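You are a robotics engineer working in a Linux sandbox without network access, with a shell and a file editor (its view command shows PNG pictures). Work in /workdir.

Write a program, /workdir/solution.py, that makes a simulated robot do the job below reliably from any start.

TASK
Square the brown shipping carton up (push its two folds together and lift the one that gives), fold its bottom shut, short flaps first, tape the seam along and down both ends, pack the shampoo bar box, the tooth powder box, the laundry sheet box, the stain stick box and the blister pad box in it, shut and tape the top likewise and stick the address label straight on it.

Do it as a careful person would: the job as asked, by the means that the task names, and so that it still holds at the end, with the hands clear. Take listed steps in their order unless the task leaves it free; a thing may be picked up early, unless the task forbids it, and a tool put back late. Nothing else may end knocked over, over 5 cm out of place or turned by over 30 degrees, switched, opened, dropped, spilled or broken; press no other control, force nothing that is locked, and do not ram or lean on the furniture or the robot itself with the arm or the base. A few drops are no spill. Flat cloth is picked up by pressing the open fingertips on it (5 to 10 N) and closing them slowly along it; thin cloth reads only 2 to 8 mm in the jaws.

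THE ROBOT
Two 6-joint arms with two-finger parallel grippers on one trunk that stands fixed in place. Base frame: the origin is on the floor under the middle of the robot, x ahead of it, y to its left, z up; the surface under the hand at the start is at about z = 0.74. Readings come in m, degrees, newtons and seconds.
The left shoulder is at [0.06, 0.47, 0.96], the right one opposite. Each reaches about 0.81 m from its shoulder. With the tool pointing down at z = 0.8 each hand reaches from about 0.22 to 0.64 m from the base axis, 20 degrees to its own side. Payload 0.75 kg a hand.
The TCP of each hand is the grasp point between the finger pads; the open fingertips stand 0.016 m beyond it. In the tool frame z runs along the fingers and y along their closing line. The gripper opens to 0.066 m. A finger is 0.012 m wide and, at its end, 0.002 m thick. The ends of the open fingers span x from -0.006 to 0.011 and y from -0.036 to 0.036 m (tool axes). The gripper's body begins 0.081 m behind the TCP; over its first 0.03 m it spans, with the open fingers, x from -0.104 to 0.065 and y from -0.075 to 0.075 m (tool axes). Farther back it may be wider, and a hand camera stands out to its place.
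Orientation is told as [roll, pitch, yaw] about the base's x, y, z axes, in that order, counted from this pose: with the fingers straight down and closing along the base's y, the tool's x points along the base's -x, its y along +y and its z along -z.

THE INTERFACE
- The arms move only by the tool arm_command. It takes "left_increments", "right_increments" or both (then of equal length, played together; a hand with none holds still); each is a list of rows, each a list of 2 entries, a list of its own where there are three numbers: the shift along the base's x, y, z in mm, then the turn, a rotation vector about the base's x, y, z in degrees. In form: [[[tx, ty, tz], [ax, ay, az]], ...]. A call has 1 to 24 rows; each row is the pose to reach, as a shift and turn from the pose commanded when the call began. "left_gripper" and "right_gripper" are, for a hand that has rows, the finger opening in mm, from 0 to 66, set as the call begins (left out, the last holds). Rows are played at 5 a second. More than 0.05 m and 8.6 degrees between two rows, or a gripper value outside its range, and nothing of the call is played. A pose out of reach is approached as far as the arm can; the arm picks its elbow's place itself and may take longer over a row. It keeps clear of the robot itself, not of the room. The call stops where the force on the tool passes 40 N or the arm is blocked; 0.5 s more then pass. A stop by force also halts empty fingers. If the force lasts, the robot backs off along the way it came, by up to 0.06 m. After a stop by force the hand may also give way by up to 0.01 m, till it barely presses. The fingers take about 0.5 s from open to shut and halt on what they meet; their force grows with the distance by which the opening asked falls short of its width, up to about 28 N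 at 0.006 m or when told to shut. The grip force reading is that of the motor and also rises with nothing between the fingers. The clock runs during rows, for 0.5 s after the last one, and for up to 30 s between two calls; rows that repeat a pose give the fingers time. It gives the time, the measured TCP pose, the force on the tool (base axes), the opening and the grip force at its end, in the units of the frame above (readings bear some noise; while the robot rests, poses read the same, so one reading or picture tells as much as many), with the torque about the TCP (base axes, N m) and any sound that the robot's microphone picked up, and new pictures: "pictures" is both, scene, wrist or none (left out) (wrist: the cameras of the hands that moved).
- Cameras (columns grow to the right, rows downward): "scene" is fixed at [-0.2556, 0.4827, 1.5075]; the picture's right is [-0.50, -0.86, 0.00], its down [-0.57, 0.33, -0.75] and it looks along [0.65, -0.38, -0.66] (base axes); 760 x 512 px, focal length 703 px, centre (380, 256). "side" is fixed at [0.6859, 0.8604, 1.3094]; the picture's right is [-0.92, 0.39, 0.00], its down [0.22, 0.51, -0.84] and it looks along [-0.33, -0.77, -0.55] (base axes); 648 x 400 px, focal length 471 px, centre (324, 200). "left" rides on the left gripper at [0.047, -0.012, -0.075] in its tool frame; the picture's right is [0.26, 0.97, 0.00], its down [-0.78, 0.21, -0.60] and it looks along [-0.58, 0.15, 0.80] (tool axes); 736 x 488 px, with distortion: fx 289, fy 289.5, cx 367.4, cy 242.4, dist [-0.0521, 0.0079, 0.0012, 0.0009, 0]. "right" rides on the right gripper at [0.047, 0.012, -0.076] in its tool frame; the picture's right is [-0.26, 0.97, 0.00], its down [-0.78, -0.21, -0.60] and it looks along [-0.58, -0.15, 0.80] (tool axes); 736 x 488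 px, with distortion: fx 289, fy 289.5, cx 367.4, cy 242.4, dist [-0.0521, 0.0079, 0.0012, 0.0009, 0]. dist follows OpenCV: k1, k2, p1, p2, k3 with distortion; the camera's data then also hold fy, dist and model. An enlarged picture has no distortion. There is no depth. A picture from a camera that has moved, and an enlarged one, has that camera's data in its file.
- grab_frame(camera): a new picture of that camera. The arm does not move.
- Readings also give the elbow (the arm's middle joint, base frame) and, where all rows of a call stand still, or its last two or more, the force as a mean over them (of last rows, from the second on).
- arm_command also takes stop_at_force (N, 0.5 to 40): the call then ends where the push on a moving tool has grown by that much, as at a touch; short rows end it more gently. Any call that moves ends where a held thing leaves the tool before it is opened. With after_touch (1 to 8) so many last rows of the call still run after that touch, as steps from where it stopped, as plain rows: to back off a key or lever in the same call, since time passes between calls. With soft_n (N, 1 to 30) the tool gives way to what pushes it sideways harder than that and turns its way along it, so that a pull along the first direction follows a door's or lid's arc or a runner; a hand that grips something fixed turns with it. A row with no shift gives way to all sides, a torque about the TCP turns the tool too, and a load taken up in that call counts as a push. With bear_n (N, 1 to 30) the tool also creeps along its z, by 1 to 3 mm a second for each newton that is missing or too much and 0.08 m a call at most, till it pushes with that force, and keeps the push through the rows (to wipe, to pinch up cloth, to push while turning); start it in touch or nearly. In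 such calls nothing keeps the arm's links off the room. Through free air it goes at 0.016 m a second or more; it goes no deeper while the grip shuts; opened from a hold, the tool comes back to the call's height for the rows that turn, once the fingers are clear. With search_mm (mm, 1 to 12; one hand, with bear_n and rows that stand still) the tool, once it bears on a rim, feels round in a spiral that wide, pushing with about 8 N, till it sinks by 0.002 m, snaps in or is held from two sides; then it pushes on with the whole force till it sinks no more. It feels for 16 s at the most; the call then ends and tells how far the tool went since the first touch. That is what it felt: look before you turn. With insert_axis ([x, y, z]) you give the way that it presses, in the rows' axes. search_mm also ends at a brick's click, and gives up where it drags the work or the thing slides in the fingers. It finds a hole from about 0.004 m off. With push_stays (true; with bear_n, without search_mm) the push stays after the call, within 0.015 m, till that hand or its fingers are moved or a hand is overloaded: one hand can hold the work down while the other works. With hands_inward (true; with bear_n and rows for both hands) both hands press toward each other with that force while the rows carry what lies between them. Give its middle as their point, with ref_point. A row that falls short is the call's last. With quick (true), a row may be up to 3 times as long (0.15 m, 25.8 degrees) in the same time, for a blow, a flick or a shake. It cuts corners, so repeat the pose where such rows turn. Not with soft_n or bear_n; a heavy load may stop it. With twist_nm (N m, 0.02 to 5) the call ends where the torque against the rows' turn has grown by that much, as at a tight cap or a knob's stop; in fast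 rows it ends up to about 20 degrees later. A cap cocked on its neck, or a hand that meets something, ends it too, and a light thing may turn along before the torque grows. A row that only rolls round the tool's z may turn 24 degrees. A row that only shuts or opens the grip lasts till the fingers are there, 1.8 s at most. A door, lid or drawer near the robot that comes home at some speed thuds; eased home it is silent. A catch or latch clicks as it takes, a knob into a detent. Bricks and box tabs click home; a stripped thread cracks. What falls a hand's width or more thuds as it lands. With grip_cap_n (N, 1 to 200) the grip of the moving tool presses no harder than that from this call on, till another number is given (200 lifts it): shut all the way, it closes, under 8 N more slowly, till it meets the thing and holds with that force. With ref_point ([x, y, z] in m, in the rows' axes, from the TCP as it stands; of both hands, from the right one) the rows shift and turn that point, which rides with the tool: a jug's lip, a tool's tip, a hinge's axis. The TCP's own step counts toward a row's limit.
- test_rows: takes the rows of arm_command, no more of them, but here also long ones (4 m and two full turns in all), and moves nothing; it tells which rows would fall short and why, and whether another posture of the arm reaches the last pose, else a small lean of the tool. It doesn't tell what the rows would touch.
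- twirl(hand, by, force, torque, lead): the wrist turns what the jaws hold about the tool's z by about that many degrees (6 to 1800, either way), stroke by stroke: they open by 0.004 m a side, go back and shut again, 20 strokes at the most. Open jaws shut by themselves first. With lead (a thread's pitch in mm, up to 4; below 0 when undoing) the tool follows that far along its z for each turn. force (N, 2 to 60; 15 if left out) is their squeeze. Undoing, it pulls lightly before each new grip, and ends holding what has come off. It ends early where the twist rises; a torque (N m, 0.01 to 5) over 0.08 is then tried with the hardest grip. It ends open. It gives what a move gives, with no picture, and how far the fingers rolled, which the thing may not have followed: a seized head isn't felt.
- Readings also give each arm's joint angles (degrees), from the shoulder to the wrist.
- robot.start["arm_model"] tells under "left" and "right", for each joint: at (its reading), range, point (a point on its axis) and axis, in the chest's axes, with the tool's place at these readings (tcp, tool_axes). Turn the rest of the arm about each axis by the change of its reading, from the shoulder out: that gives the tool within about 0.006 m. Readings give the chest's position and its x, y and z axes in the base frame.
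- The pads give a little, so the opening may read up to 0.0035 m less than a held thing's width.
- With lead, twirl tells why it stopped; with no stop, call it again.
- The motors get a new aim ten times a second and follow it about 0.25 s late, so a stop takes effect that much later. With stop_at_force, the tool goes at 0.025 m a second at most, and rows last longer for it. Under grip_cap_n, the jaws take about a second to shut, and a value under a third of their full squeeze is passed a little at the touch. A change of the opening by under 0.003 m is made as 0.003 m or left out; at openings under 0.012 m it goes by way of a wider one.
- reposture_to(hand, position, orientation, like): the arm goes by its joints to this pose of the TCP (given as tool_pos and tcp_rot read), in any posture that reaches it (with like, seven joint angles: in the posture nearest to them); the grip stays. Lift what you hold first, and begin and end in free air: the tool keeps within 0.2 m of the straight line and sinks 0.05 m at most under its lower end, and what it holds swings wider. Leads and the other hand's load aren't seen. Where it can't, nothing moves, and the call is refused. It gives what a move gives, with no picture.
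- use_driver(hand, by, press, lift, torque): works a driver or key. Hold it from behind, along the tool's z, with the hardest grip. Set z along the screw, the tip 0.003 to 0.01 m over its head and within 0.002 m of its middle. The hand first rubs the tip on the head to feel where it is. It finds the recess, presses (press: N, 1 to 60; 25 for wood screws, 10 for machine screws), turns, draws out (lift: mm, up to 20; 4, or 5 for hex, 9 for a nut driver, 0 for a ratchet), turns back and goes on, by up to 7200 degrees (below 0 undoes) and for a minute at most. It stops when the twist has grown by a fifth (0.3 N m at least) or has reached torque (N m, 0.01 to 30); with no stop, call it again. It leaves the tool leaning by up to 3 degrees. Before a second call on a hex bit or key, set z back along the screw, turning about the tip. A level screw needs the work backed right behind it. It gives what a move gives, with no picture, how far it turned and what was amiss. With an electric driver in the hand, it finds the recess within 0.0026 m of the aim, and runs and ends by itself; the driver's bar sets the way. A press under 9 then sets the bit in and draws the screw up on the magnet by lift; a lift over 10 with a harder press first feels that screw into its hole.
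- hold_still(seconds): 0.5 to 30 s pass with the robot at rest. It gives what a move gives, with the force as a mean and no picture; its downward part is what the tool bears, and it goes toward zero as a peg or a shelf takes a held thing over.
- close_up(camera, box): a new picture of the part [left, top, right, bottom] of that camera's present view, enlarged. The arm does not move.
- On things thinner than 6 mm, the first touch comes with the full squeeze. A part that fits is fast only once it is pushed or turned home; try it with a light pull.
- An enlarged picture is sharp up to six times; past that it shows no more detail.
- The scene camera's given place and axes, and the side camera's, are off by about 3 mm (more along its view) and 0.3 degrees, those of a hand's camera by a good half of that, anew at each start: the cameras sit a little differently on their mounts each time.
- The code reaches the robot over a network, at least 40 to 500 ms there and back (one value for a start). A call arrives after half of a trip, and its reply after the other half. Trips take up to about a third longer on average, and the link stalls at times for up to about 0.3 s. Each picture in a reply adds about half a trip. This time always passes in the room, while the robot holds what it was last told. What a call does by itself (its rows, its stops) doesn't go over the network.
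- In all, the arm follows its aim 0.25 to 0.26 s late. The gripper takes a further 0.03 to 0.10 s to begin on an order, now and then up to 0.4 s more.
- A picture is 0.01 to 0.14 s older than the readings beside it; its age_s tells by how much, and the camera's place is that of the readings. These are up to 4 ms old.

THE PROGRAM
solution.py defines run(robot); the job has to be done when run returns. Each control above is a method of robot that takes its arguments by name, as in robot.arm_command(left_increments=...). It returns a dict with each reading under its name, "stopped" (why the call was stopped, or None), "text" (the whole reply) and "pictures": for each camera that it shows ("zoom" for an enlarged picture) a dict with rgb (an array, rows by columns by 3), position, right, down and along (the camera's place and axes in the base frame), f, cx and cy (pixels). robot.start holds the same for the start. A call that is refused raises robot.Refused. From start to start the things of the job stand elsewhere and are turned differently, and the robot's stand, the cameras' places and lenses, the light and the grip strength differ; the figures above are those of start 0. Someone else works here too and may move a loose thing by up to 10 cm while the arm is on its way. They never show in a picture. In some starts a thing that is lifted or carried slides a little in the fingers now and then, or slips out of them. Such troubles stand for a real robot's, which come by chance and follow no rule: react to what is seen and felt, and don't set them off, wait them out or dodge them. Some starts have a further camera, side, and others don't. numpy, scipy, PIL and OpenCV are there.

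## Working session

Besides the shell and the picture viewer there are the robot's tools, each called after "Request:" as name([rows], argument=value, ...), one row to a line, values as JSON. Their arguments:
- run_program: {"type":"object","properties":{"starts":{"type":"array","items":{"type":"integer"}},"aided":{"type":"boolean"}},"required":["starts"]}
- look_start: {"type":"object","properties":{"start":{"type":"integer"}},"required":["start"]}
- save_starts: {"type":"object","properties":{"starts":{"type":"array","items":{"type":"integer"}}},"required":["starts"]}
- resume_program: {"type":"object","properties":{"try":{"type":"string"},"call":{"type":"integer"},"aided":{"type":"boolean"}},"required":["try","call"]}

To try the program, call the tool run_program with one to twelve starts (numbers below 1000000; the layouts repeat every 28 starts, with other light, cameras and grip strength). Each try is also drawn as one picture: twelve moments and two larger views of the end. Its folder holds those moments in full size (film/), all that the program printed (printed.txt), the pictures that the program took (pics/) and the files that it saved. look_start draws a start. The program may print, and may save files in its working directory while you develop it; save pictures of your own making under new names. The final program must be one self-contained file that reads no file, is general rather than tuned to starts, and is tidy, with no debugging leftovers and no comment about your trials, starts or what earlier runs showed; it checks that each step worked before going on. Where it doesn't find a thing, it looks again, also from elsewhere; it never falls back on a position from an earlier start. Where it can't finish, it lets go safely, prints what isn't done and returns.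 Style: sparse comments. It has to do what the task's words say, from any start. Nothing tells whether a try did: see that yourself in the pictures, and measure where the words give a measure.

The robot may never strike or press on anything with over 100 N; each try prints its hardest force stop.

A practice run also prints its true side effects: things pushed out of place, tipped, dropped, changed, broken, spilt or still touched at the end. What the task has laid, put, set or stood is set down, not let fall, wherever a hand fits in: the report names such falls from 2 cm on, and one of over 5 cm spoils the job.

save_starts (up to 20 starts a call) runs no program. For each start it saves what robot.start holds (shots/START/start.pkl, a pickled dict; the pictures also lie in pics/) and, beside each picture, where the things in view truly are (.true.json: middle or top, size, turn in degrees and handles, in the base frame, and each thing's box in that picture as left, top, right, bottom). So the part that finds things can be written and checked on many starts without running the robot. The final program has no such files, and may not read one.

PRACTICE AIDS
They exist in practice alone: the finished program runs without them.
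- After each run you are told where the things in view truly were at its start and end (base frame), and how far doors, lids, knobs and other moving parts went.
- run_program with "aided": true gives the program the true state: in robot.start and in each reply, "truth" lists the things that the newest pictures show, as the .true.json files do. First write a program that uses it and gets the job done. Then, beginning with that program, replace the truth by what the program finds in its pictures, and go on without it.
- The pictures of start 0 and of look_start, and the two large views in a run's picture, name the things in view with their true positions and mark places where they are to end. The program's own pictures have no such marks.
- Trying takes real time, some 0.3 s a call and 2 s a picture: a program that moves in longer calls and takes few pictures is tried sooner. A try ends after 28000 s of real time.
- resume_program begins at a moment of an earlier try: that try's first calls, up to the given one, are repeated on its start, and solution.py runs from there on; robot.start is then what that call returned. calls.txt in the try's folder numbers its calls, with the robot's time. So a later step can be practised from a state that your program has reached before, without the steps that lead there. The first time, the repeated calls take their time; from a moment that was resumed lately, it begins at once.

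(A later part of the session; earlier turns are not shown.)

```bash
cd /workdir && cat src/g_calib.py src/h_job.py src/i_square.py exp/dev.py
```

```text
def flat_outline(slots):
    """Points on the rim of the flat carton's upper face, with the rim's direction and its outward side."""
    left, slot, right, gap = -LONG / 2, SHORT - LONG / 2, SHORT + LONG / 2, 0.0025
    at = lambda u, w: vec(u, w, 0.0068 + 0.0059 * min((u - left) / SHORT, 1))
    sides = [(at(left, -0.045), at(left, 0.045), -X, 5), (at(right, -0.045), at(right, 0.045), X, 5)]
    for s in (1, -1):
        near, short, long = s * 0.055, s * 0.1338, s * 0.1366
        sides += [(at(left + gap, short), at(slot - gap, short), s * Y, 8), (at(slot + gap, long), at(right - gap, long), s * Y, 14),
                  (at(left + gap, near), at(left + gap, short), -X, 5), (at(right - gap, near), at(right - gap, long), X, 5)]
        if slots:
            sides += [(at(slot - gap, near), at(slot - gap, short), X, 4), (at(slot + gap, near), at(slot + gap, long), -X, 4)]
    rows = [(p, unit(b - a), out) for a, b, out, n in sides for p in np.linspace(a, b, n + 2)[1:-1]]
    return [np.array(column) for column in zip(*rows)]


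def calibrate(views, flat):
    """Fit the joints' zero errors, the hand cameras' mounts and the flat carton's pose to pictures of the carton."""
    arms = sorted({v.arm for v in views if v.arm}, key=lambda arm: arm.name)
    spread = np.r_[8, 8, 1.5, [1.2, 0.7, 0.5, 3.5, 1.2, 3.5, 1.2, 1.2, 1.2, 0.2, 0.2, 0.2] * len(arms), [2, 2, 3, 0.2, 0.2, 0.2] * sum(not v.arm for v in views)]
    shift = lambda y: Pose(y[:3] / 1000, from_rotvec(y[3:6]))
    carton = lambda x: flat @ Pose(vec(x[0], x[1], 0) / 1000, rot(Z, x[2]))
    bent = [v.q + v.arm.FLEX * v.arm.chain.torques(v.q) if v.arm else None for v in views]

    def cameras(x):
        rest = iter(x[3 + 12 * len(arms):].reshape(-1, 6))
        for v, q in zip(views, bent):
            if v.arm:
                y = x[3 + 12 * arms.index(v.arm):]
                yield v.arm.chain.forward(q + y[:6]) @ v.mount @ shift(y[6:12])
            else:
                yield v.pose @ shift(next(rest))

    x = np.zeros(len(spread))
    for reach in (45, 30, 18, 10, 5, 3):
        points, along, outward = flat_outline(reach <= 5)
        place, seen = carton(x), []
        for v, camera in zip(views, cameras(x)):
            inner = v.sample(tones(v), v.project(place @ (0.6 * points + 0.4 * points.mean(0)), camera)[None])[0]
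            face = np.median(inner[inner[:, 2] > np.percentile(inner[:, 2], 85) - 0.5], 0)
            seen.append(find_edges(v, camera, place @ points, along @ place.R.T, outward @ place.R.T, reach, face))

        def residuals(x):
            rim = carton(x) @ points
            return np.concatenate([((v.project(rim[k], camera) - px) * n).sum(1) for v, camera, (k, px, n) in zip(views, cameras(x), seen)])

        x, doubt = refine(residuals, x, spread, max(reach / 4, 0.8), 2)
    for k, arm in enumerate(arms):
        arm.offset, arm.lens = x[3 + 12 * k:][:6], shift(x[3 + 12 * k + 6:])
        arm.let_be()
    return carton(x), np.mean(np.abs(residuals(x)) < 1.5), doubt
class Job(Machine):
    def calibrate(self, flat):
        """Look at the flat carton from several postures to learn where the hands truly are."""
        views, middle = list(self.fixed.values()), flat @ vec(SHORT / 2, 0, 0)
        for x, y, z, roll in ((0.33, 0.14, 0.96, -30), (0.27, 0.32, 0.94, -100), (0.47, 0.28, 0.94, -95), (0.52, 0.38, 0.94, 105)):
            poses = []
            for side in (1, -1):
                p = vec(x, side * y, z)
                d = unit(middle - p)
                poses.append(Pose(p, rot(d, side * roll) @ aim(d, np.cross(Z, d)) @ rot(Y, 17)))
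            self.swing(*poses, rest=1)
            for arm in self.arms.values():
                arm.learn()
                views.append(self.hand_view(arm))
        return calibrate(views, flat)
def hand(azimuth, dip, roll=0.0):
    """Tool axes for fingers pointing that way. Roll 0: jaws level, camera mount up; 180: mount down."""
    z = toward(azimuth, dip)
    return rot(z, roll) @ aim(z, toward(azimuth + 90))


def tip_at(p, R, x=0.0025, y=0.0):
    return Pose(p - R @ vec(x, y, 0.016), R)


class Squaring(Job):
    def square(self, flat, over=135):
        left, right = self.left, self.right
        e, yaw, jaws = flat.R[:, 0], heading(flat.R[:, 0]), 0.022
        left.point, right.point = vec(0.0075, 0, 0.016), vec(0.0025, -jaws / 2, 0.016)
        stop = lambda p, dip=66: tip_at(p, hand(yaw, dip, 180), 0.0075)
        hook = lambda p, dip=76: tip_at(p, hand(yaw + 180, dip, 90), 0.0025, -jaws / 2)
        arc = lambda angle: SHORT * (sincos(angle)[1] * e + sincos(angle)[0] * Z)
        heel, toe = flat @ vec(-LONG / 2, 0, 0.0041), flat @ vec(LONG / 2 + SHORT, 0, 0.002)
        self.swing(stop(heel - 0.012 * e + 0.09 * Z), hook(toe + 0.006 * e + 0.09 * Z), grip={"left": 60, "right": 1000 * jaws})
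        self.move(stop(heel - 0.012 * e + 0.012 * Z), hook(toe + 0.006 * e + 0.018 * Z), speed=0.1)
        self.settle(left, right, within=0.002, tries=1)
        self.feel(left, right, first=0.012, reach=0.03)
        heel[2], toe[2] = left.tip[2], right.tip[2] + 0.0066
        log('touch', r1([heel[2] - TABLE - 0.0041, toe[2] - TABLE - 0.0086], 1000))
        for rise, force in ((0, 13), (-0.001, 16), (0.001, 16)):
            self.move(stop(heel - 0.012 * e + 0.0015 * Z), hook(toe + 0.006 * e + rise * Z), speed=0.04)
            self.settle(right, within=0.0007, tries=1)
            self.move(stop(heel + 0.0005 * Z), hook(toe + rise * Z), speed=0.02)
            self.move(push={"left": 7 * e - 2 * Z, "right": -7 * e})
            log('heights', r1([left.tip[2] - heel[2] + 0.0041, right.tip[2] - toe[2] + 0.0086], 1000))
            span = (right.tip - left.tip) @ e
            self.move(right=hook(toe + arc(10) - arc(2)), speed=0.04, push={"left": force * e - 2 * Z, "right": -force * e})
            self.move(right=hook(toe + arc(21) - arc(2)), speed=0.05, push={"left": 8 * e - 2 * Z, "right": -8 * e})
            shrunk = span - (right.tip - left.tip) @ e
            log('shrunk', r1(shrunk, 1000))
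            if 0.007 < shrunk < 0.02 or self.mock:
                break
            self.move(right=hook(toe + 0.002 * Z), speed=0.06, push={"left": 2 * e, "right": -2 * e})
            self.move(push={"left": 0, "right": 0})
        else:
            raise Trouble("the carton did not open")
        shift = ((left.tip - heel) @ e) * e
        heel, pivot = heel + shift + 0.0007 * Z, toe + shift - arc(2)
        slid = lambda angle: min(0.13, (arc(21) - arc(angle)) @ e) * e
        for angles, force in ((np.linspace(21, 45, 5), 4), (np.linspace(45, 84, 7), 3)):
            line = unit(pivot + arc(angles[-1]) - heel)
            self.move([stop(heel + slid(t), np.interp(t, [50, 84], [66, 58])) for t in angles[1:]],
                      [hook(pivot + slid(t) + arc(t), np.interp(t, [21, 84], [76, 70])) for t in angles[1:]],
                      speed=0.07, push={"left": force * e, "right": -force * line})
        angle = np.degrees(np.arccos((SHORT + (right.tip - left.tip) @ e - span) / SHORT))
        log('angle', r1(angle))
        self.move(push={"right": -2 * e})
        self.feel(right, first=0.003, reach=0.015)
        depth = -right.lag[2]
        pivot = right.tip - arc(angle) - 0.006 * Z
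        self.move([left.goal], [hook(pivot + arc(angle), 70)], speed=0.03)
        away = left.goal.moved(-0.02 * e + 0.003 * Z)
        self.move(away, speed=0.04, push={"left": 0})
        self.move(away.moved(-0.22 * away.R[:, 2]))
        for t0, t1 in ((angle, 100), (100, 115), (115, over)):
            self.move(right=[hook(pivot + arc(t), 70) for t in np.linspace(t0, t1, 5)[1:]], speed=0.06)
        self.move(right=[hook(pivot + arc(t) * (1 + (over - t) / 500), 70) for t in np.linspace(over, 95, 7)[1:]], speed=0.06, push={"right": 0})
        self.move(right=right.goal.moved(0.03 * Z + 0.03 * e))

    def stand(self, tube, place):
        """Pinch the lying tube by its upper flap, hang it up and set it on its top flaps."""
        arm = self.right
        arm.point = vec(0, 0, 0)
        grasp = Pose(vec(0, CARD / 2, FLAP - 0.016), rot(Y, 30) @ aim(-Z, -Y))
        held = lambda carton, bend: carton.flap(BACK, -bend) @ grasp
        start, end = held(tube, 18), held(place, 0)
        back = 0.05 * tube.pose.R[:, 2]
        self.move(right=arm.goal.moved(0.07 * Z))
        self.swing(right=start.moved(back + 0.11 * Z), grip={"right": 55})
        self.move(right=[start.moved(back - 0.016 * Z), start.moved(-0.016 * Z)], speed=0.12)
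        self.move(right=start, grip={"right": 0}, speed=0.03, rest=3)
        leg = place.flap(FRONT, 0, -1) @ vec(0, 0, FLAP)
        tilted = lambda angle, bend: held(place, bend).turned(place.pose.R[:, 0], angle, leg)
        hung = tilted(22, 16).moved(0.015 * Z)
        path = [start.blend(hung, s).moved(0.05 * np.sin(np.pi * s) ** 0.5 * Z) for s in np.linspace(0.02, 1, 12)]
        self.move(right=[start.moved(0.02 * Z)] + path, speed=0.12, turn=25)
        self.move(right=[tilted(22, 16), tilted(11, 8), end.moved(-0.001 * Z)], speed=0.06)
        self.move(grip={"right": 40}, rest=2)
        self.move(right=arm.goal.moved(0.05 * Z - 0.03 * Y))
import json, pickle, time
T0 = time.time()
LOG = open('log.txt', 'w')
def log(*a):
    print(*a, file=LOG, flush=True)
np.set_printoptions(precision=4, suppress=True, linewidth=200)
def r1(v, k=1): return np.round(np.array(v) * k, 1).tolist()
LAYOUTS = {0: [-0.26, 0.48, 1.51], 1: [0.11, 1.27, 2.07], 2: [-0.04, 0.58, 1.73], 3: [0.04, 1.01, 1.65], 4: [0.13, 0.43, 1.66], 5: [0.12, 1.05, 1.7], 6: [0.34, 0.76, 1.49], 7: [-0.44, -0.71, 1.77], 8: [0.35, -0.58, 1.67], 9: [0.5, 0.89, 1.54], 10: [0.86, 1.16, 1.67], 11: [0.75, 0.91, 1.9], 12: [0.16, 0.5, 1.71], 13: [0.32, 0.78, 1.42], 14: [0.24, 0.76, 1.47], 15: [0.21, 0.94, 1.38], 16: [-0.01, 1.51, 1.87], 17: [0.19, 0.57, 1.73], 18: [0.08, -0.73, 1.54], 19: [0.33, -0.48, 1.72], 20: [0.14, 0.85, 1.39], 21: [-0.03, 1.41, 1.94], 22: [0.17, -0.74, 1.52], 23: [-0.56, -0.65, 1.73], 24: [-0.14, -0.66, 1.67], 25: [0.82, -0.57, 1.59], 26: [0.02, 0.6, 1.63], 27: [0.31, 1.0, 1.43]}
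def layout(robot):
    p = robot.start['pictures']['scene']['position']
    return min(LAYOUTS, key=lambda k: norm(p - LAYOUTS[k]))
CAL = {12: ([1.2, -3.0, 0.0], -0.1, [[-0.6, -0.5, -0.2, 2.9, -1.1, -0.7], [1.3, 0.6, -0.1, -2.7, -0.6, 4.5]]), 15: ([-10.7, 8.2, 0.0], 0.7, [[-0.2, -0.5, 0.3, -2.6, 3.0, -1.8], [0.6, -0.9, 0.3, 1.3, -1.1, 0.7]]), 23: ([-2.0, -0.9, 0.0], -0.5, [[0.1, -0.3, -0.1, 0.8, -0.3, -2.1], [1.5, -0.7, 0.2, -4.6, 0.0, 1.8]]), 9: ([-3.6, -2.6, 0.0], -0.5, [[-0.6, -0.9, 0.4, 3.3, -0.3, 0.8], [1.4, -0.6, 0.3, -4.6, 0.4, -1.4]]), 2: ([1.7, 0.7, 0.0], -0.4, [[-1.0, -0.4, 0.3, 3.1, -1.9, 1.7], [1.5, -0.4, -0.2, -3.4, -0.8, 2.0]]), 22: ([1.8, 2.6, 0.0], -0.3, [[1.1, -0.3, 0.1, -2.8, -1.7, 1.7], [-0.0, -0.5, -0.4, 0.9, -0.8, 5.3]]), 26: ([-2.5, -5.7, 0.0], -0.0, [[-0.2, -0.5, -0.4, 3.2, -0.8, 1.6], [-0.9, -0.9, 0.5, 1.4, 1.1, -0.3]]), 5: ([-0.6, -1.4, 0.0], -0.4, [[-0.3, -0.4, -0.2, 2.4, -0.8, 1.9], [-2.1, -1.1, 0.3, 5.0, 0.8, 2.2]]), 21: ([-5.8, 4.7, 0.0], 0.4, [[0.6, -0.6, 0.5, -3.5, 0.8, 2.1], [0.2, -1.2, 0.8, 1.0, -1.5, 1.6]])}
class Spy:
    def __init__(s, robot): s.r = robot; s.start = robot.start; s.Refused = robot.Refused; s.n = 0; s.truth = {}; s.last = robot.start; s.rec = []; s.note(robot.start)
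    def note(s, r):
        for t in r.get('truth') or []: s.truth[t['name'].replace('brown shipping carton', 'C').strip()] = t
        if 'left_tool_pos' in r: s.last = r
    def __getattr__(s, name):
        def f(**k):
            r = getattr(s.r, name)(**k); s.n += 1; s.note(r)
            s.rec.append((name, k, {a: b for a, b in r.items() if a not in ('pictures', 'text')}))
            return r
        return f
class Dev(Squaring):
    def __init__(s, robot):
        s.mock = getattr(robot, 'mock', False) is True
        super().__init__(Spy(robot)); s.truth = s.robot.truth; s.states = {}; s.keep = {}; s.err = (vec(0, 0, 0), 0)
        s.base = 0
        if len(s.fixed) < 2:
            for cam in ('scene', 'side'): s.fixed[cam] = View(s.robot.grab_frame(camera=cam)['pictures'][cam])
    def show(s, tag='', hands=HANDS):
        r = s.robot.last
        out = '[%d] %s t=%.1f rt=%.0f %s' % (s.robot.n, tag, r['t'], time.time() - T0, r.get('stopped') or '')
        for h in hands:
            a = s.arms[h]; p = a.pose
            out += ' | %s %s d=%s r=%s F=%s w=%.1f q=%s' % (h[0], np.round(p.p * 1000).astype(int).tolist(), r1(-a.lag, 1000), r1(rotvec(p.R @ a.goal.R.T)), np.round(r[h + '_ft_force']).astype(int).tolist(), a.width * 1000, np.round(a.q).astype(int).tolist())
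        out += ' # ' + s.state()
        extra = [l for l in r['text'].split('\n') if l and not l.startswith(('left_', 'right_', 'chest', 't:', 'stop', 'truth')) and 'joints allow' not in l]
        if extra: out += ' || ' + ' | '.join(extra)[:200]
        log(out.replace(', ', ' '))
        s.states[s.robot.n] = s.freeze()
    def move(s, left=None, right=None, tag='', **k):
        ok = super().move(left, right, **k)
        s.show(tag, [h for h, p in zip(HANDS, (left, right)) if p is not None or h in (k.get('grip') or {}) or h in (k.get('push') or {})])
        return ok
    def reposture(s, arm, *a, **k):
        super().reposture(arm, *a, **k); s.show('reposture', [arm.name])
    def snap(s, cam='scene', at=None, half=0.25):
        if at is None or cam not in s.fixed: r = s.robot.grab_frame(camera=cam)
        else:
            v = s.fixed[cam]; u, w = v.project(at); hh = v.f[0] * half / norm(v.pose.p - at); hw = hh * v.size[0] / v.size[1]
            r = s.robot.close_up(camera=cam, box=[int(max(0, u - hw)), int(max(0, w - hh)), int(min(v.size[0], u + hw)), int(min(v.size[1], w + hh))])
        log('[%d] picture' % s.robot.n, cam)
    def state(s):
        T = s.truth
        out = ' '.join('%s=%s' % (''.join(w[0] for w in k.split()[1:]), t['now']) for k, t in sorted(T.items()) if k.startswith('C ') and 'now' in t and k not in ('C back wall', 'C right wall') and abs(t['now']) > 0.45)
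        if 'C' in T: t = T['C']; out += ' C=%s/%d/%d' % (np.round(np.array(t['centre']) * 1000).astype(int).tolist(), t['yaw'], t.get('tilt', 0))
        return out
    @property
    def theta(s): return s.truth['C left wall']['now']
    def true_flat(s):
        th = s.truth
        if 'C' in th: t = th['C']; return Pose([*t['centre'][:2], 0.74], rot(Z, t['yaw']))
        t = th['C left wall']; R = rot(Z, heading(t['axis']) + 90); return Pose(vec(*t['centre'][:2], 0.74) + 0.035 * R[:, 0], R)
    def cal(s):
        F0 = s.true_flat()
        if s.mock:
            globals()['calibrate'] = lambda v, f: (f, 1, 0)
        F, ok, doubt = s.calibrate(F0)
        log('cal', r1(F.p - F0.p, 1000), r1(heading(F.R[:, 0]) - heading(F0.R[:, 0])), round(ok, 2), [r1(a.offset) for a in s.arms.values()])
        return F
    def cached(s, n):
        dp, dy, offs = CAL[n]
        for a, o in zip(s.arms.values(), offs): a.offset = vec(*o); a.let_be()
        s.left.drift[1], s.right.drift[1] = 0.13, 0.38
        s.err = (vec(*dp) / 1000, dy)
        return s.flat()
    def flat(s):
        F = s.true_flat()
        return F.moved(s.err[0]).turned(Z, s.err[1])
    def done(s):
        pickle.dump(s.robot.rec, open('rec.pkl', 'wb')); pickle.dump(s.states, open('states.pkl', 'wb'))
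    def freeze(s):
        def plain(v):
            if isinstance(v, Pose): return ('Pose', v.p.tolist(), v.R.tolist())
            if isinstance(v, np.ndarray): return ('arr', v.tolist())
            if isinstance(v, dict): return {k: plain(x) for k, x in v.items()}
            if isinstance(v, (list, tuple)): return [plain(x) for x in v]
            return v.item() if isinstance(v, np.generic) else v
        arms = {h: {k: v for k, v in vars(a).items() if k not in ('chain', 'told', 'q', 'width', 'force')} for h, a in s.arms.items()}
        return plain(dict(arms=arms, keep=s.keep, n=s.robot.n, truth=s.truth))
    def thaw(s, state):
        def back(v):
            if isinstance(v, tuple): return Pose(v[1], v[2]) if v[0] == 'Pose' else np.array(v[1])
            if isinstance(v, dict): return {k: back(x) for k, x in v.items()}
            return [back(x) for x in v] if isinstance(v, list) else v
        state = back(state)
        for h, a in s.arms.items(): vars(a).update(state['arms'][h])
        s.keep, s.robot.n = state['keep'], state['n'] + s.robot.n
        for k, v in state['truth'].items(): s.truth.setdefault(k, v)
    def seen(s):
        s.fresh = {}
        for cam in s.fixed:
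            r = s.robot.grab_frame(camera=cam)
            for t in r.get('truth') or []:
                if 'carton' in t['name']: s.fresh[t['name'].replace('brown shipping carton', 'C').strip()] = t
    def t_carton(s, guess, bottom=True):
        """Fit the carton's true pose to the parts in view."""
        if s.mock: return guess
        s.seen(); T = s.fresh; names = ['front', 'right', 'back', 'left']
        th = next((t['now'] if 'back' not in k else 180 - t['now'] for k, t in T.items() if k.endswith('wall')), s.theta)
        def make(x): return Carton(Pose(guess.pose.p + x[:3], from_rotvec(x[3:]) @ guess.pose.R), th)
        def res(x):
            c, out = make(x), []
            for k, n in enumerate(names):
                t = T.get('C' if k == 0 else 'C %s wall' % n)
                if t: out += list(c.hinge(k) @ vec(0, CARD / 2, -(HALF_SHORT if k % 2 else HALF_LONG)) - t['centre'])
                for end, w in ((1, 'bottom'), (-1, 'top')):
                    t = T.get('C %s %s flap' % (n, w))
                    if t: out += list(c.flap(k, t['now'], end) @ vec(0, CARD / 2, FLAP / 2) - t['centre'])
            return np.r_[out, x[3:] * 1e-6]
        f = least_squares(res, np.zeros(6), x_scale=[.001] * 3 + [1] * 3); c = make(f.x)
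        log('carton', r1(c.pose.p, 1000), 'yaw', r1(heading(c.pose.R[:, 0])), 'z', np.round(c.pose.R[:, 2], 2), 'th', th, 'parts', len(T), 'res', r1(np.abs(f.fun).max(), 1000), s.state())
        c.pose = c.pose.moved(s.err[0])
        return c
```

```bash
cd /workdir && cat exp/geo.py exp/e13.py exp/e14.py exp/e10.py tools/d_twist.py; cut -c1-600 exp/state.py; cat tools/mock.py tools/lib.py tools/ckpt.py tools/lg.sh tools/st.sh tools/zm.sh
```

```text
HAND_BOXES=[((0,0,-0.1055),(0.03,0.075,0.0245)),((-0.067,0,-0.11),(0.037,0.028,0.029)),((0.047,0,-0.098),(0.018,0.03,0.017)),((0,0,-0.175),(0.03,0.035,0.045))]
def box_points(c,h,step=0.015):
    g=np.stack(np.meshgrid(*[np.linspace(-a,a,int(2*a/step)+2) for a in h]),-1).reshape(-1,3)
    return g[(np.abs(np.abs(g)-h)<1e-9).any(1)]+c
BODY=np.vstack([box_points(*b) for b in HAND_BOXES])
def finger_points(w,lo=0.0):
    out=[]
    for s in(1,-1):
        for t in np.arange(lo,0.098,0.008):
            for x in(-0.0025-0.3*min(t,0.05),0.0025,0.0075+0.3*min(t,0.05)):
                for y in(w/2+0.05*t,w/2+0.002+0.36*min(t,0.07)): out.append((x,s*y,0.016-t))
    return np.array(out)
def box_gap(points,pose,half):
    q=np.abs(pose.inv()@points)-half
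    return (np.linalg.norm(np.maximum(q,0),axis=1)+np.minimum(q.max(1),0)).min()
def plates(c,angles,legs=True):
    out={}
    for k,n in enumerate('frbl'):
        w=(SHORT if k%2 else LONG)/2; h=HALF_SHORT if k%2 else HALF_LONG
        out[n+'w']=(c.hinge(k)@Pose([0,CARD/2,-h]),vec(w,CARD/2,h))
        out[n+'f']=(c.flap(k,angles[k])@Pose([0,CARD/2,FLAP/2]),vec(w-0.0025,CARD/2,FLAP/2))
    return out
def clear(pose,w,things,lo=0.02):
    b,f=pose@BODY,pose@finger_points(w,lo)
    gb=min((box_gap(b,*t),n) for n,t in things.items()); gf=min((box_gap(f,*t),n) for n,t in things.items())
    return 'body %d %s fing %d %s'%(gb[0]*1000,gb[1],gf[0]*1000,gf[1])
def hand_gap(a,b,wa=0,wb=0):
    pa,pb=a@np.vstack([BODY,finger_points(wa)]),b@np.vstack([BODY,finger_points(wb)])
    g=min(min(box_gap(pa,b@Pose(c),h),box_gap(pb,a@Pose(c),h)) for c,h in HAND_BOXES)
    fa,fb=a@finger_points(wa),b@finger_points(wb)
    return min(g,np.linalg.norm(fa[:,None]-fb[None],axis=2).min())
def pushers(c,ks,phi,r,s=0.0,out=0.0,dip=56,up=0,azs=(-75,75)):
    poses=[]
    for k,az in zip(ks,azs):
        f=c.flap(k,phi)
        poses.append(tip_at(f@vec(-s,CARD+out+0.003*sincos(phi)[1],r)+up*Z,hand(az,dip,155 if k%2 else 130),0.0025))
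    return poses
def sides(c,ks): return sorted(ks,key=lambda k:-c.hinge(k).p[1])
def fork(c,k,phi,az,dip,sign,skew=35,r=0.06,w=0.06,out=0,up=0):
    f=c.flap(k,phi); h=c.hinge(k); z=toward(az,dip)
    way=-sincos(skew)[1]*h.R[:,0]-sincos(skew)[0]*h.R[:,1]
    y=unit(np.cross(z,np.cross(way,Z))); y*=np.sign(y@way)
    s=0.0895+w*(y@h.R[:,0])
    B=f@vec(-s,CARD+0.003,r)+up*Z+out*(0.82*h.R[:,1]-0.57*h.R[:,0])
    return tip_at(B,aim(z,sign*y),0.0025,-sign*w/2)
def run(robot):
    d=Dev(robot); d.err=(vec(-0.0036,-0.0026,0),0)
    try:
        d.thaw(STATES[9]) if not d.mock else d.square(d.cached(9),137)
        F=Pose([0.447,0.091,0.74],rot(Z,-94))
        tube=d.t_carton(Carton(Pose(F@vec(0.155,0,0.085),np.column_stack([F.R[:,0],Z,-F.R[:,1]])),73))
        place=Carton(Pose([0.39,-0.02,TABLE+HALF],rot(Z,-92)),tube.corner)
        d.stand(tube,place)
        for a in d.arms.values(): a.point=vec(0.0025,0,0.016)
        c=d.t_carton(place)
        if c.pose.R[2,2]<0.95: return
        ks=sides(c,(LEFT,RIGHT))
        def at(th): return Carton(c.pose@Pose(vec(0,0,0),rot(Z,-(th-c.corner)*0.35)),th)
        forks=lambda c,phi,**k:[fork(c,kk,phi,*o,**k) for kk,o in zip(ks,((-100,70,-1),(55,66,-1)))]
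        d.swing(*forks(c,0,out=0.03,up=0.06),grip={'left':60,'right':60}); d.move(*forks(c,0,out=0.025))
        d.move(*forks(at(90),0),speed=0.03,tag='square'); c=at(90)
        last=0
        for top in(12,30,60):
            d.move(*zip(*[forks(c,p) for p in np.linspace(last,top,4)]),speed=0.04,tag='fork %d'%top); last=top
        d.snap('scene',c.pose.p,0.25)
        d.move(*forks(c,20,out=0.02),speed=0.06); d.move(*forks(c,20,out=0.03,up=0.06))
        c=d.t_carton(c); r=0.06
        d.swing(*pushers(c,ks,15,r,0,0.01,up=0.05),grip={'left':0,'right':0}); d.move(*pushers(c,ks,15,r,0,0.01))
        def go(a,b,**k): d.move(*zip(*[pushers(c,ks,p,r,0,dip=np.interp(p,[0,90,135],[52,56,62])) for p in np.linspace(a,b,7)]),speed=0.06,tag='short %d'%b,**k)
        go(15,55); go(55,90); go(90,30); go(30,90,rest=20); go(90,30); go(30,135); d.snap('scene',c.pose.p,0.25); go(135,50)
        d.move(*[a.goal.moved(0.08*Z) for a in d.arms.values()])
        c=d.t_carton(c); d.snap('scene',c.pose.p,0.25)
        ks=(FRONT,BACK); az=(-75,60)
        d.move(*pushers(c,ks,-10,0.068,0,0.03,up=0.05,azs=az)); d.move(*pushers(c,ks,-10,0.068,0,0.02,azs=az))
        for a,b in((-10,15),(15,35),(35,60)):
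            d.move(*zip(*[pushers(c,ks,p,0.068,azs=az) for p in np.linspace(a,b,4)]),speed=0.04,tag='long %d'%b)
        d.snap('scene',c.pose.p,0.25)
    finally: d.done()
def press(c,k,phi,r=0.055,s=0.0,out=0.0,dip=52,up=0,roll=180):
    return tip_at(c.flap(k,phi)@vec(-s,CARD+out+0.003*sincos(phi)[1],r)+up*Z,hand(heading(-c.hinge(k).R[:,1]),dip,roll),0.0025)
def fork(c,k,phi,z,y=CARD/2,x=0.068,dip=33):
    return c.flap(k,phi)@tip_at(vec(x,y,z),hand(180,dip,180),-0.0025)
def run(robot):
    d=Dev(robot); d.err=(vec(-0.0036,-0.0026,0),0)
    try:
        if not d.mock: d.thaw(STATES[9])
        c=d.t_carton(Carton(Pose([0.405,-0.028,TABLE+HALF],rot(Z,-104)),88))
        both=lambda phi,**k:[press(c,kk,phi,**k) for kk in(LEFT,RIGHT)]
        def go(a,b,**k): d.move(*zip(*[both(p) for p in np.linspace(a,b,7)]),speed=0.06,tag='short %d'%b,**k)
        d.swing(*both(55,up=0.06),grip={'left':0,'right':0}); go(55,130); go(130,150); go(150,55)
        go(55,145); d.take(d.robot.hold_still(seconds=25)); go(145,55)
        d.move(press(c,LEFT,55,s=0.02),d.right.goal.moved(0.09*Z))
        d.swing(right=fork(c,BACK,0,0.11,-0.008),grip={'right':40})
        d.move(press(c,LEFT,100,s=0.02),fork(c,BACK,0,-0.008,-0.008),speed=0.08,tag='down')
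        d.move(right=fork(c,BACK,0,-0.008),grip={'right':12},speed=0.02,rest=2,tag='narrow')
        for a,b in((0,20),(20,40),(40,60)):
            d.move(right=[fork(c,BACK,p,np.interp(p,[0,20,45],[-0.008,-0.006,0.003])) for p in np.linspace(a,b,4)],turn=20,tag='twist %d'%b)
        d.snap('scene',c.pose.p,0.2); d.snap('side',c.pose.p,0.2)
        lp=lambda phi,out=0,up=0: tip_at(c.flap(FRONT,phi)@vec(0.0,CARD+out+0.003*sincos(phi)[1],0.072)+up*Z,hand(-75,52,205))
        d.move([d.left.goal.moved(0.11*Z),lp(0,0.025,0.04),lp(0,0.025)])
        for a,b in((0,40),(40,90),(90,115)): d.move([lp(p) for p in np.linspace(a,b,5)],speed=0.05,tag='front %d'%b)
        d.snap('scene',c.pose.p,0.2)
        d.move([lp(90)],speed=0.05); d.move(grip={'right':20}); d.move(right=d.right.goal.moved(-0.09*d.right.goal.R[:,2]),speed=0.08,tag='out')
        d.snap('scene',c.pose.p,0.2); c=d.t_carton(c)
    finally: d.done()
def t_box(d):
    """centre, x along long walls, y front to back wall, z toward the bottom flaps"""
    T=d.truth; c=lambda k: np.array(T[k]['centre'])
    f,b=c('C'),c('C back wall'); z=np.array(T['C left wall']['axis'],float); z=unit(z)
    x=unit(c('C front bottom flap')*0+np.array(T['C front bottom flap']['axis'],float)) if 'C front bottom flap' in T else unit(T['C back bottom flap']['axis'])
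    y=np.cross(z,x)
    if y@(b-f)<0: x,y=-x,-y
    return Pose((f+b)/2,aim(z,y))
def seen(d):
    d.robot.grab_frame(camera='scene'); d.robot.grab_frame(camera='side')
    d.robot.arm_command(left_increments=[[[0,0,0],[0,0,0]]],pictures='both') if False else None
def fold_test(d,box):
    yaw=heading(box.R[:,0]); e=box.R[:,0]; y=box.R[:,1]; base=Pose(box.p,rot(Z,yaw))
    def short(phi,r=0.05,out=0.0):
        sin,cos=sincos(phi); dip=np.interp(phi,[0,90,135],[58,68,76])
        return [tip_at(base@vec(s*(0.12-r*sin+(CARD+out)*cos),0,HALF_SHORT+r*cos+(CARD+out)*sin),hand(yaw+90+90*s,dip,180),np.interp(phi,[0,40,90],[0.0075,0.0075,-0.0025])) for s in(-1,1)]
    up=[a.goal.moved(0.06*Z+s*0.03*e) for a,s in((d.left,-1),(d.right,1))]
    d.move(*up,grip={'left':40,'right':40})
    d.swing(*short(0,out=0.04),turn=45)
    last=0
    for top in(95,115,135):
        d.move(*zip(*[short(p) for p in np.linspace(last,top,9)]),speed=0.07,tag='short %d'%top)
        last=top-70
        d.move(*zip(*[short(p) for p in np.linspace(top,last,6)[1:]]),speed=0.09,tag='back')
    d.snap('scene',box.p,0.25)
    d.move(*[p.moved(0.09*Z) for p in short(last)],grip={'left':0,'right':0})
    def long(phi,r=0.068,out=0.0,dz=0):
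        sin,cos=sincos(phi); side={-1:1,1:-1}
        return [tip_at(base@vec(s*0.05,side[s]*(0.085-r*sin+(CARD+out+0.002)*cos),dz+HALF_LONG+r*cos+(CARD+out)*sin),hand(yaw+90+90*s,55,180),-0.0025) for s in(-1,1)]
    d.move(*long(0,out=0.02,dz=0.05)); d.move(*long(0,out=0.02))
    d.move(*zip(*[long(p) for p in np.linspace(0,92,9)]),speed=0.07,tag='long'); d.snap('scene',box.p,0.25)
    d.move(*zip(*[long(p) for p in np.linspace(92,10,9)]),speed=0.09,tag='back'); d.snap('scene',box.p,0.25); d.snap('side',box.p,0.25)
ROLLER=vec(0.1415,-0.0505,0)
def gun_at(p,s,pitch):
    t=toward(s); R=np.column_stack([-Z,-t,np.cross(Z,t)]); R=rot(np.cross(Z,t),90-pitch)@R
    return Pose(p-R@ROLLER,R)
def taping(d,F,pitches):
    L,Rt=d.left,d.right
    hold=tip_at(F@vec(-0.08,0,0.008),hand(-70,70))
    d.swing(hold.moved(0.1*Z),Pose([0.4,-0.3,1.0],TOOL0)); d.robot.grab_frame(camera='right')
    t=d.truth['red tape gun'] if not d.mock else dict(centre=[0.45,-0.27],yaw=5); G=Pose([*t['centre'][:2],0.769],rot(Z,t['yaw'])).moved(d.err[0])
    grasp=lambda al: Pose([-0.075,-0.019,-0.003],aim(vec(np.cos(np.radians(al)),0,-np.sin(np.radians(al))),Y))
    P=G@grasp(48); g=grasp(32)
    d.reposture(Rt,P.moved(0.13*Z))
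    d.move(hold.moved(0.01*Z),P.moved(0.03*Z)); d.settle(Rt,tries=1)
    d.move(hold.moved(-0.004*Z),P,speed=0.05)
    d.move(grip={'right':0},rest=3)
    Rt.load=[(-3.4*Z,g.inv()@vec(0.02,0,0))]
    d.move(right=P.moved(0.2*Z),speed=0.1,tag='lift')
    o=F@vec(0.26,0.075,0); s=140; t=toward(s)
    T=lambda u,h,pitch: gun_at(o+u*t+(0.013+0.012+h)*Z,s,pitch)@g
    def look(): d.snap('scene',o+0.06*t+0.05*Z,0.13); d.snap('side',o+0.06*t+0.05*Z,0.13)
    p=pitches[0]
    d.swing(right=T(0,0.1,p)); d.move(right=T(0,0.02,p)); d.snap('right')
    d.move(right=T(0,-0.022,p),speed=0.03,rest=3,tag='press'); look()
    d.move(right=T(0.05,-0.022,p),speed=0.04,tag='roll'); look()
    p=pitches[1]
    d.move(right=T(0.09,-0.016,p),speed=0.04,tag='roll'); look()
    d.move(right=T(0.10,0.02,p),speed=0.04,tag='raise'); look(); d.snap('right')
    d.move(right=T(0.11,0.07,p),speed=0.04,tag='raise'); look()
def run(robot):
    d=Dev(robot); n=layout(robot); log(time.strftime('%H:%M:%S'),n)
    try:
        F=d.cached(n)
        if n in(23,2,26): return taping(d,F,{23:(18,45),2:(40,70),26:(28,18)}[n])
        d.square(F,{22:128,5:140,9:134,21:146,12:137}[n])
        d.move(right=d.right.goal.moved(0.06*F.R[:,0]),rest=2,tag='squared'); seen(d)
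        if d.mock: tube=Pose(F@vec(0.08,0,0.0885),np.column_stack([F.R[:,0],Z,-F.R[:,1]]))
        else:
            if not 60<d.theta<120: return
            tube=t_box(d).moved(d.err[0])
        box=d.stand(tube,vec(0.40,0.02,0)); seen(d)
        if not d.mock: box=t_box(d).moved(d.err[0]); log('box',box.p,box.R.ravel())
        fold_test(d,box)
    finally: d.done()
exec(open('/workdir/tools/lib.py').read()); exec(open('/workdir/exp/geo.py').read())
st=start(0); CH={h:Arm(h,st).chain for h in HANDS}
def fork(c,k,end,phi,z,y=CARD/2,x=0.068,dip=33,roll=180):
    return c.flap(k,phi)@tip_at(vec(end*x,y,z),hand(90+90*end,dip,roll),-0.0025 if roll else 0.0075)
def run(h,poses):
    best=None
    for b in(0,1):
        q,m=CH[h].solve(poses[0])
        if b: q=q.copy(); q[3]=wrap(q[3]+180); q[5]=wrap(q[5]+180); q[4]*=-1
        Q=[];M=[]
        for P in poses: q,m=CH[h].solve(P,q); Q.append(q); M.append(m)
        Q=np.array(Q); r=(min(min(M),np.abs(Q[:,4]).min()),b,np.round(Q[[0,-1]][:,3:]).astype(int).tolist())
        if best is None or r[0]>best[0]: best=r
    return '%4d%s %s'%(best[0],'*' if best[1] else ' ',best[2])
if __name__=='__main__':
  for H in(HALF,0.0545):
    for yaw in(-104,-90,-75,-60,-45):
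        c=Carton(Pose([0.39,-0.03,TABLE+H],rot(Z,yaw)))
        for end,ks in((-1,(BACK,FRONT)),(1,(FRONT,BACK))):
            print(H,yaw,end,end=' ')
            for h,k in zip(HANDS,ks):
                for roll in(180,0):
                    print('|',h[0],roll,run(h,[fork(c,k,end,0,z,roll=roll) for z in(0.11,0.05)]+[fork(c,k,end,p,np.interp(p,[25,70],[-0.008,0.03]),roll=roll) for p in np.linspace(0,70,8)]).replace(', ',' '),end=' ')
            print()
STATES = {9: {'arms': {'left': {'name': 'left', 'offset': ('arr', [-0.6, -0.9, 0.4, 3.3, -0.3, 0.8]), 'drift': ('arr', [0.0, 0.13, 0.0, 0.0, 0.0, 0.0]), 'bias': ('arr', [0.0, 0.0, 0.0, 0.0, 0.0, 0.0]), 'way': ('arr', [-0.9999999999996447, -1.0, -1.0, -1.0, 1.0, 1.0]), 'lens': ('Pose', [0.0, 0.0, 0.0], [[1.0, 0.0, 0.0], [0.0, 1.0, 0.0], [0.0, 0.0, 1.0]]), 'load': [], 'push': ('arr', [0.0, 0.0, 0.0]), 'point': ('arr', [0.0025, 0.0, 0.016]), 'goal': ('Pose', [0.4227244379645059, 0.06406215385673415, 1.0572741930103664], [[0.5985221073825717, -0.7866857858334241, 0.151316758289545], [-0.6008433394
"""Kinematic dry run of solution.py: python3 tools/mock.py START"""
import sys,pickle,json,glob,os,numpy as np
src=open('/workdir/solution.py').read()
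os.makedirs('/tmp/mock',exist_ok=True); os.chdir('/tmp/mock')
G={'__name__':'sol'}; exec(compile(src,'solution.py','exec'),G)
Pose,Chain,from_rpy,to_rpy,from_rotvec,HANDS=[G[k] for k in 'Pose Chain from_rpy to_rpy from_rotvec HANDS'.split()]
class Mock:
    mock=True
    class Refused(Exception): pass
    def __init__(s,n):
        s.start=pickle.load(open(f'/workdir/shots/{n}/start.pkl','rb'))
        th={}
        for f in glob.glob(f'/workdir/shots/{n}/pics/*.true.json'):
            for t in json.load(open(f))['things']: th[t['name']]=t
        if os.path.exists('/workdir/tools/guns.json'):
            g=json.load(open('/workdir/tools/guns.json')).get(str(n))
            if g: th['red tape gun']=g
        s.start['truth']=list(th.values())
        s.ch={h:Chain(s.start['arm_model'][h],np.array([0,0,.96])) for h in HANDS}
        s.q={h:s.ch[h].at.copy() for h in HANDS}; s.p={h:G['Arm'](h,s.start).sent for h in HANDS}
        s.w={h:0.066 for h in HANDS}; s.t=0; s.n=0
    def reply(s,pics=False):
        r=dict(s.start); r['t']=s.t; r['text']=''
        for h in HANDS:
            r[h+'_tool_pos']=s.p[h].p.tolist(); r[h+'_tcp_rot']=to_rpy(s.p[h].R).tolist(); r[h+'_joint angles']=np.insert(s.q[h],2,0).tolist(); r[h+'_gripper_width']=s.w[h]
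        r['pictures']=dict(s.start['pictures'],zoom=s.start['pictures']['scene'])
        return r
    def check(s,h,p,q,m,k):
        msg=[]
        if m<1: msg.append('limit %.0f q=%s'%(m,np.round(q)))
        if np.abs(q-s.q[h]).max()>25: msg.append('jump %s->%s'%(np.round(s.q[h]),np.round(q)))
        body=p@np.array([[x,y,z] for x,z in((-0.03,-0.081),(0.03,-0.081),(0.03,-0.13),(-0.03,-0.13)) for y in(-0.075,0.075)]+[[-0.104,y,z] for y in(-0.03,0.03) for z in(-0.081,-0.13)]+[[0.065,0,-0.081],[0.04,0,-0.2],[-0.04,0,-0.2],[0,0.04,-0.2],[0,-0.04,-0.2]])
        if body[:,2].min()<0.745: msg.append('table %.3f'%body[:,2].min())
        if ((body[:,0]<0.185)&(body[:,2]<0.845)).any(): msg.append('platform')
        if msg and (s.n,h) not in s.said: s.said.add((s.n,h)); print('call',s.n,'row',k,h,msg)
    said=set()
    def arm_command(s,**a):
        s.n+=1
        for h in HANDS:
            rows=a.get(h+'_increments')
            if rows is None: continue
            assert 1<=len(rows)<=24
            c=s.p[h]
            for k,(d,r) in enumerate(rows):
                p=Pose(c.p+np.array(d)/1000,from_rotvec(r)@c.R)
                g=s.p[h].gap(p)
                assert a.get('quick') or (g[0]<0.0501 and g[1]<8.6),(s.n,g)
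                q,m=s.ch[h].solve(p,s.q[h]); s.check(h,p,q,m,k); s.q[h]=q; s.p[h]=p
            if a.get(h+'_gripper') is not None: s.w[h]=a[h+'_gripper']/1000
            n=len(rows)
        s.t+=0.2*n+0.7
        return s.reply()
    def reposture_to(s,hand,position,orientation,like=None):
        s.n+=1; p=Pose(position,from_rpy(orientation))
        q,m=s.ch[hand].solve(p,None if like is None else np.delete(like,2)); s.q[hand]=q; s.check(hand,p,q,m,0); s.p[hand]=p; s.t+=3
        return s.reply()
    def grab_frame(s,**a): s.n+=1; return s.reply()
    def close_up(s,**a): s.n+=1; return s.reply()
    def hold_still(s,seconds): s.n+=1; s.t+=seconds; return s.reply()
for n in sys.argv[1:]:
    m=Mock(int(n)); m.said=set(); G['run'](m); print('start',n,'calls',m.n,'t %.0f'%m.t)
import sys,pickle,json,glob,os,numpy as np
for f in sorted(glob.glob('/workdir/src/*.py')): exec(compile(open(f).read(),f,'exec'))
np.set_printoptions(precision=2,suppress=True,linewidth=220)
def load(path):
    path=path.replace('.png','').replace('.json','')
    p=json.load(open(path+'.json')); p['rgb']=cv2.imread(path+'.png')[...,::-1].copy()
    return View(p)
def draw(v,segs,pose=None,scale=1,img=None,col=(255,0,0)):
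    if img is None: img=cv2.resize(v.rgb[...,::-1],None,fx=scale,fy=scale,interpolation=cv2.INTER_CUBIC)
    for a,b in segs:
        px=(v.project(np.linspace(a,b,12),pose)+0.5)*scale-0.5
        cv2.polylines(img,[np.round(px*16).astype(np.int32)],False,col,1,cv2.LINE_AA,4)
    return img
def tile(imgs,cols,path='/workdir/view/m.png'):
    h=max(i.shape[0] for i in imgs); w=max(i.shape[1] for i in imgs); rows=-(-len(imgs)//cols)
    out=np.zeros((rows*h,cols*w,3),np.uint8)
    for k,i in enumerate(imgs): out[k//cols*h:k//cols*h+i.shape[0],k%cols*w:k%cols*w+i.shape[1]]=i
    cv2.imwrite(path,out)
def truth(n):
    th={}
    for f in glob.glob(f'/workdir/shots/{n}/pics/*.true.json'):
        for t in json.load(open(f))['things']: th[t['name'].replace('brown shipping carton','C').strip()]=t
    return th
def start(n): return pickle.load(open(f'/workdir/shots/{n}/start.pkl','rb'))
def flat_from(th):
    if 'C' in th: t=th['C']; return Pose([*t['centre'][:2],0.74],rot(Z,t['yaw']))
    t=th['C left wall']; R=rot(Z,heading(t['axis'])+90); return Pose(vec(*t['centre'][:2],0.74)+0.035*R[:,0],R)
def flat_of(n): return flat_from(truth(n))
"""ckpt.py RUN START CALL [...] -> exp/state.py"""
import sys,pickle,glob
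a=list(map(int,sys.argv[1:])); out={}
for r,s,c in zip(a[::3],a[1::3],a[2::3]):
    d=glob.glob('/workdir/runs/%03d_start%d*'%(r,s))[0]
    st=pickle.load(open(d+'/states.pkl','rb'))
    k=max(n for n in st if n<=c); x=st[k]; x['n']=c; out[s]=x; print(d,k)
open('/workdir/exp/state.py','w').write('STATES = %r\n'%out)
#!/bin/bash
# lg.sh run start tail [width] [sed-extra]
cd /workdir; r=$(printf "runs/%03d_start%d" $1 $2); echo $r; tail -5 $r/printed.txt; grep -v '] picture' $r/log.txt | sed -e 's/stopped in row \([0-9]* (.\).*measured one/STOP \1/' -e 's/ r=\[[^]]*\]//g' -e 's/ w=[0-9.]* q=\[[^]]*\]//g' -e 's/ rt=[0-9]*//' -e 's/  */ /g' -e "${5:-s/xxx//}" | tail -${3:-30} | cut -c1-${4:-220}
#!/bin/bash
# st.sh run start tail : only tags and carton state
cd /workdir; r=$(printf "runs/%03d_start%d" $1 $2); echo $r; tail -5 $r/printed.txt; grep -v '] picture' $r/log.txt | sed -e 's/stopped in row \([0-9]* (.\).*measured one/STOP \1/' -e 's/ rt=[0-9]*//' -e 's/ | [lr] [^#]*//' -e 's/  */ /g' | tail -${3:-30} | cut -c1-${4:-160}
#!/bin/bash
# zm.sh run start [cols] [scale] [glob]
cd /workdir; rm -f view/m.png; r=$(printf "runs/%03d_start%d" $1 $2); python tools/mont.py view/m.png ${3:-3} ${4:-0.6} $r/pics/${5:-*zoom}.png
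```

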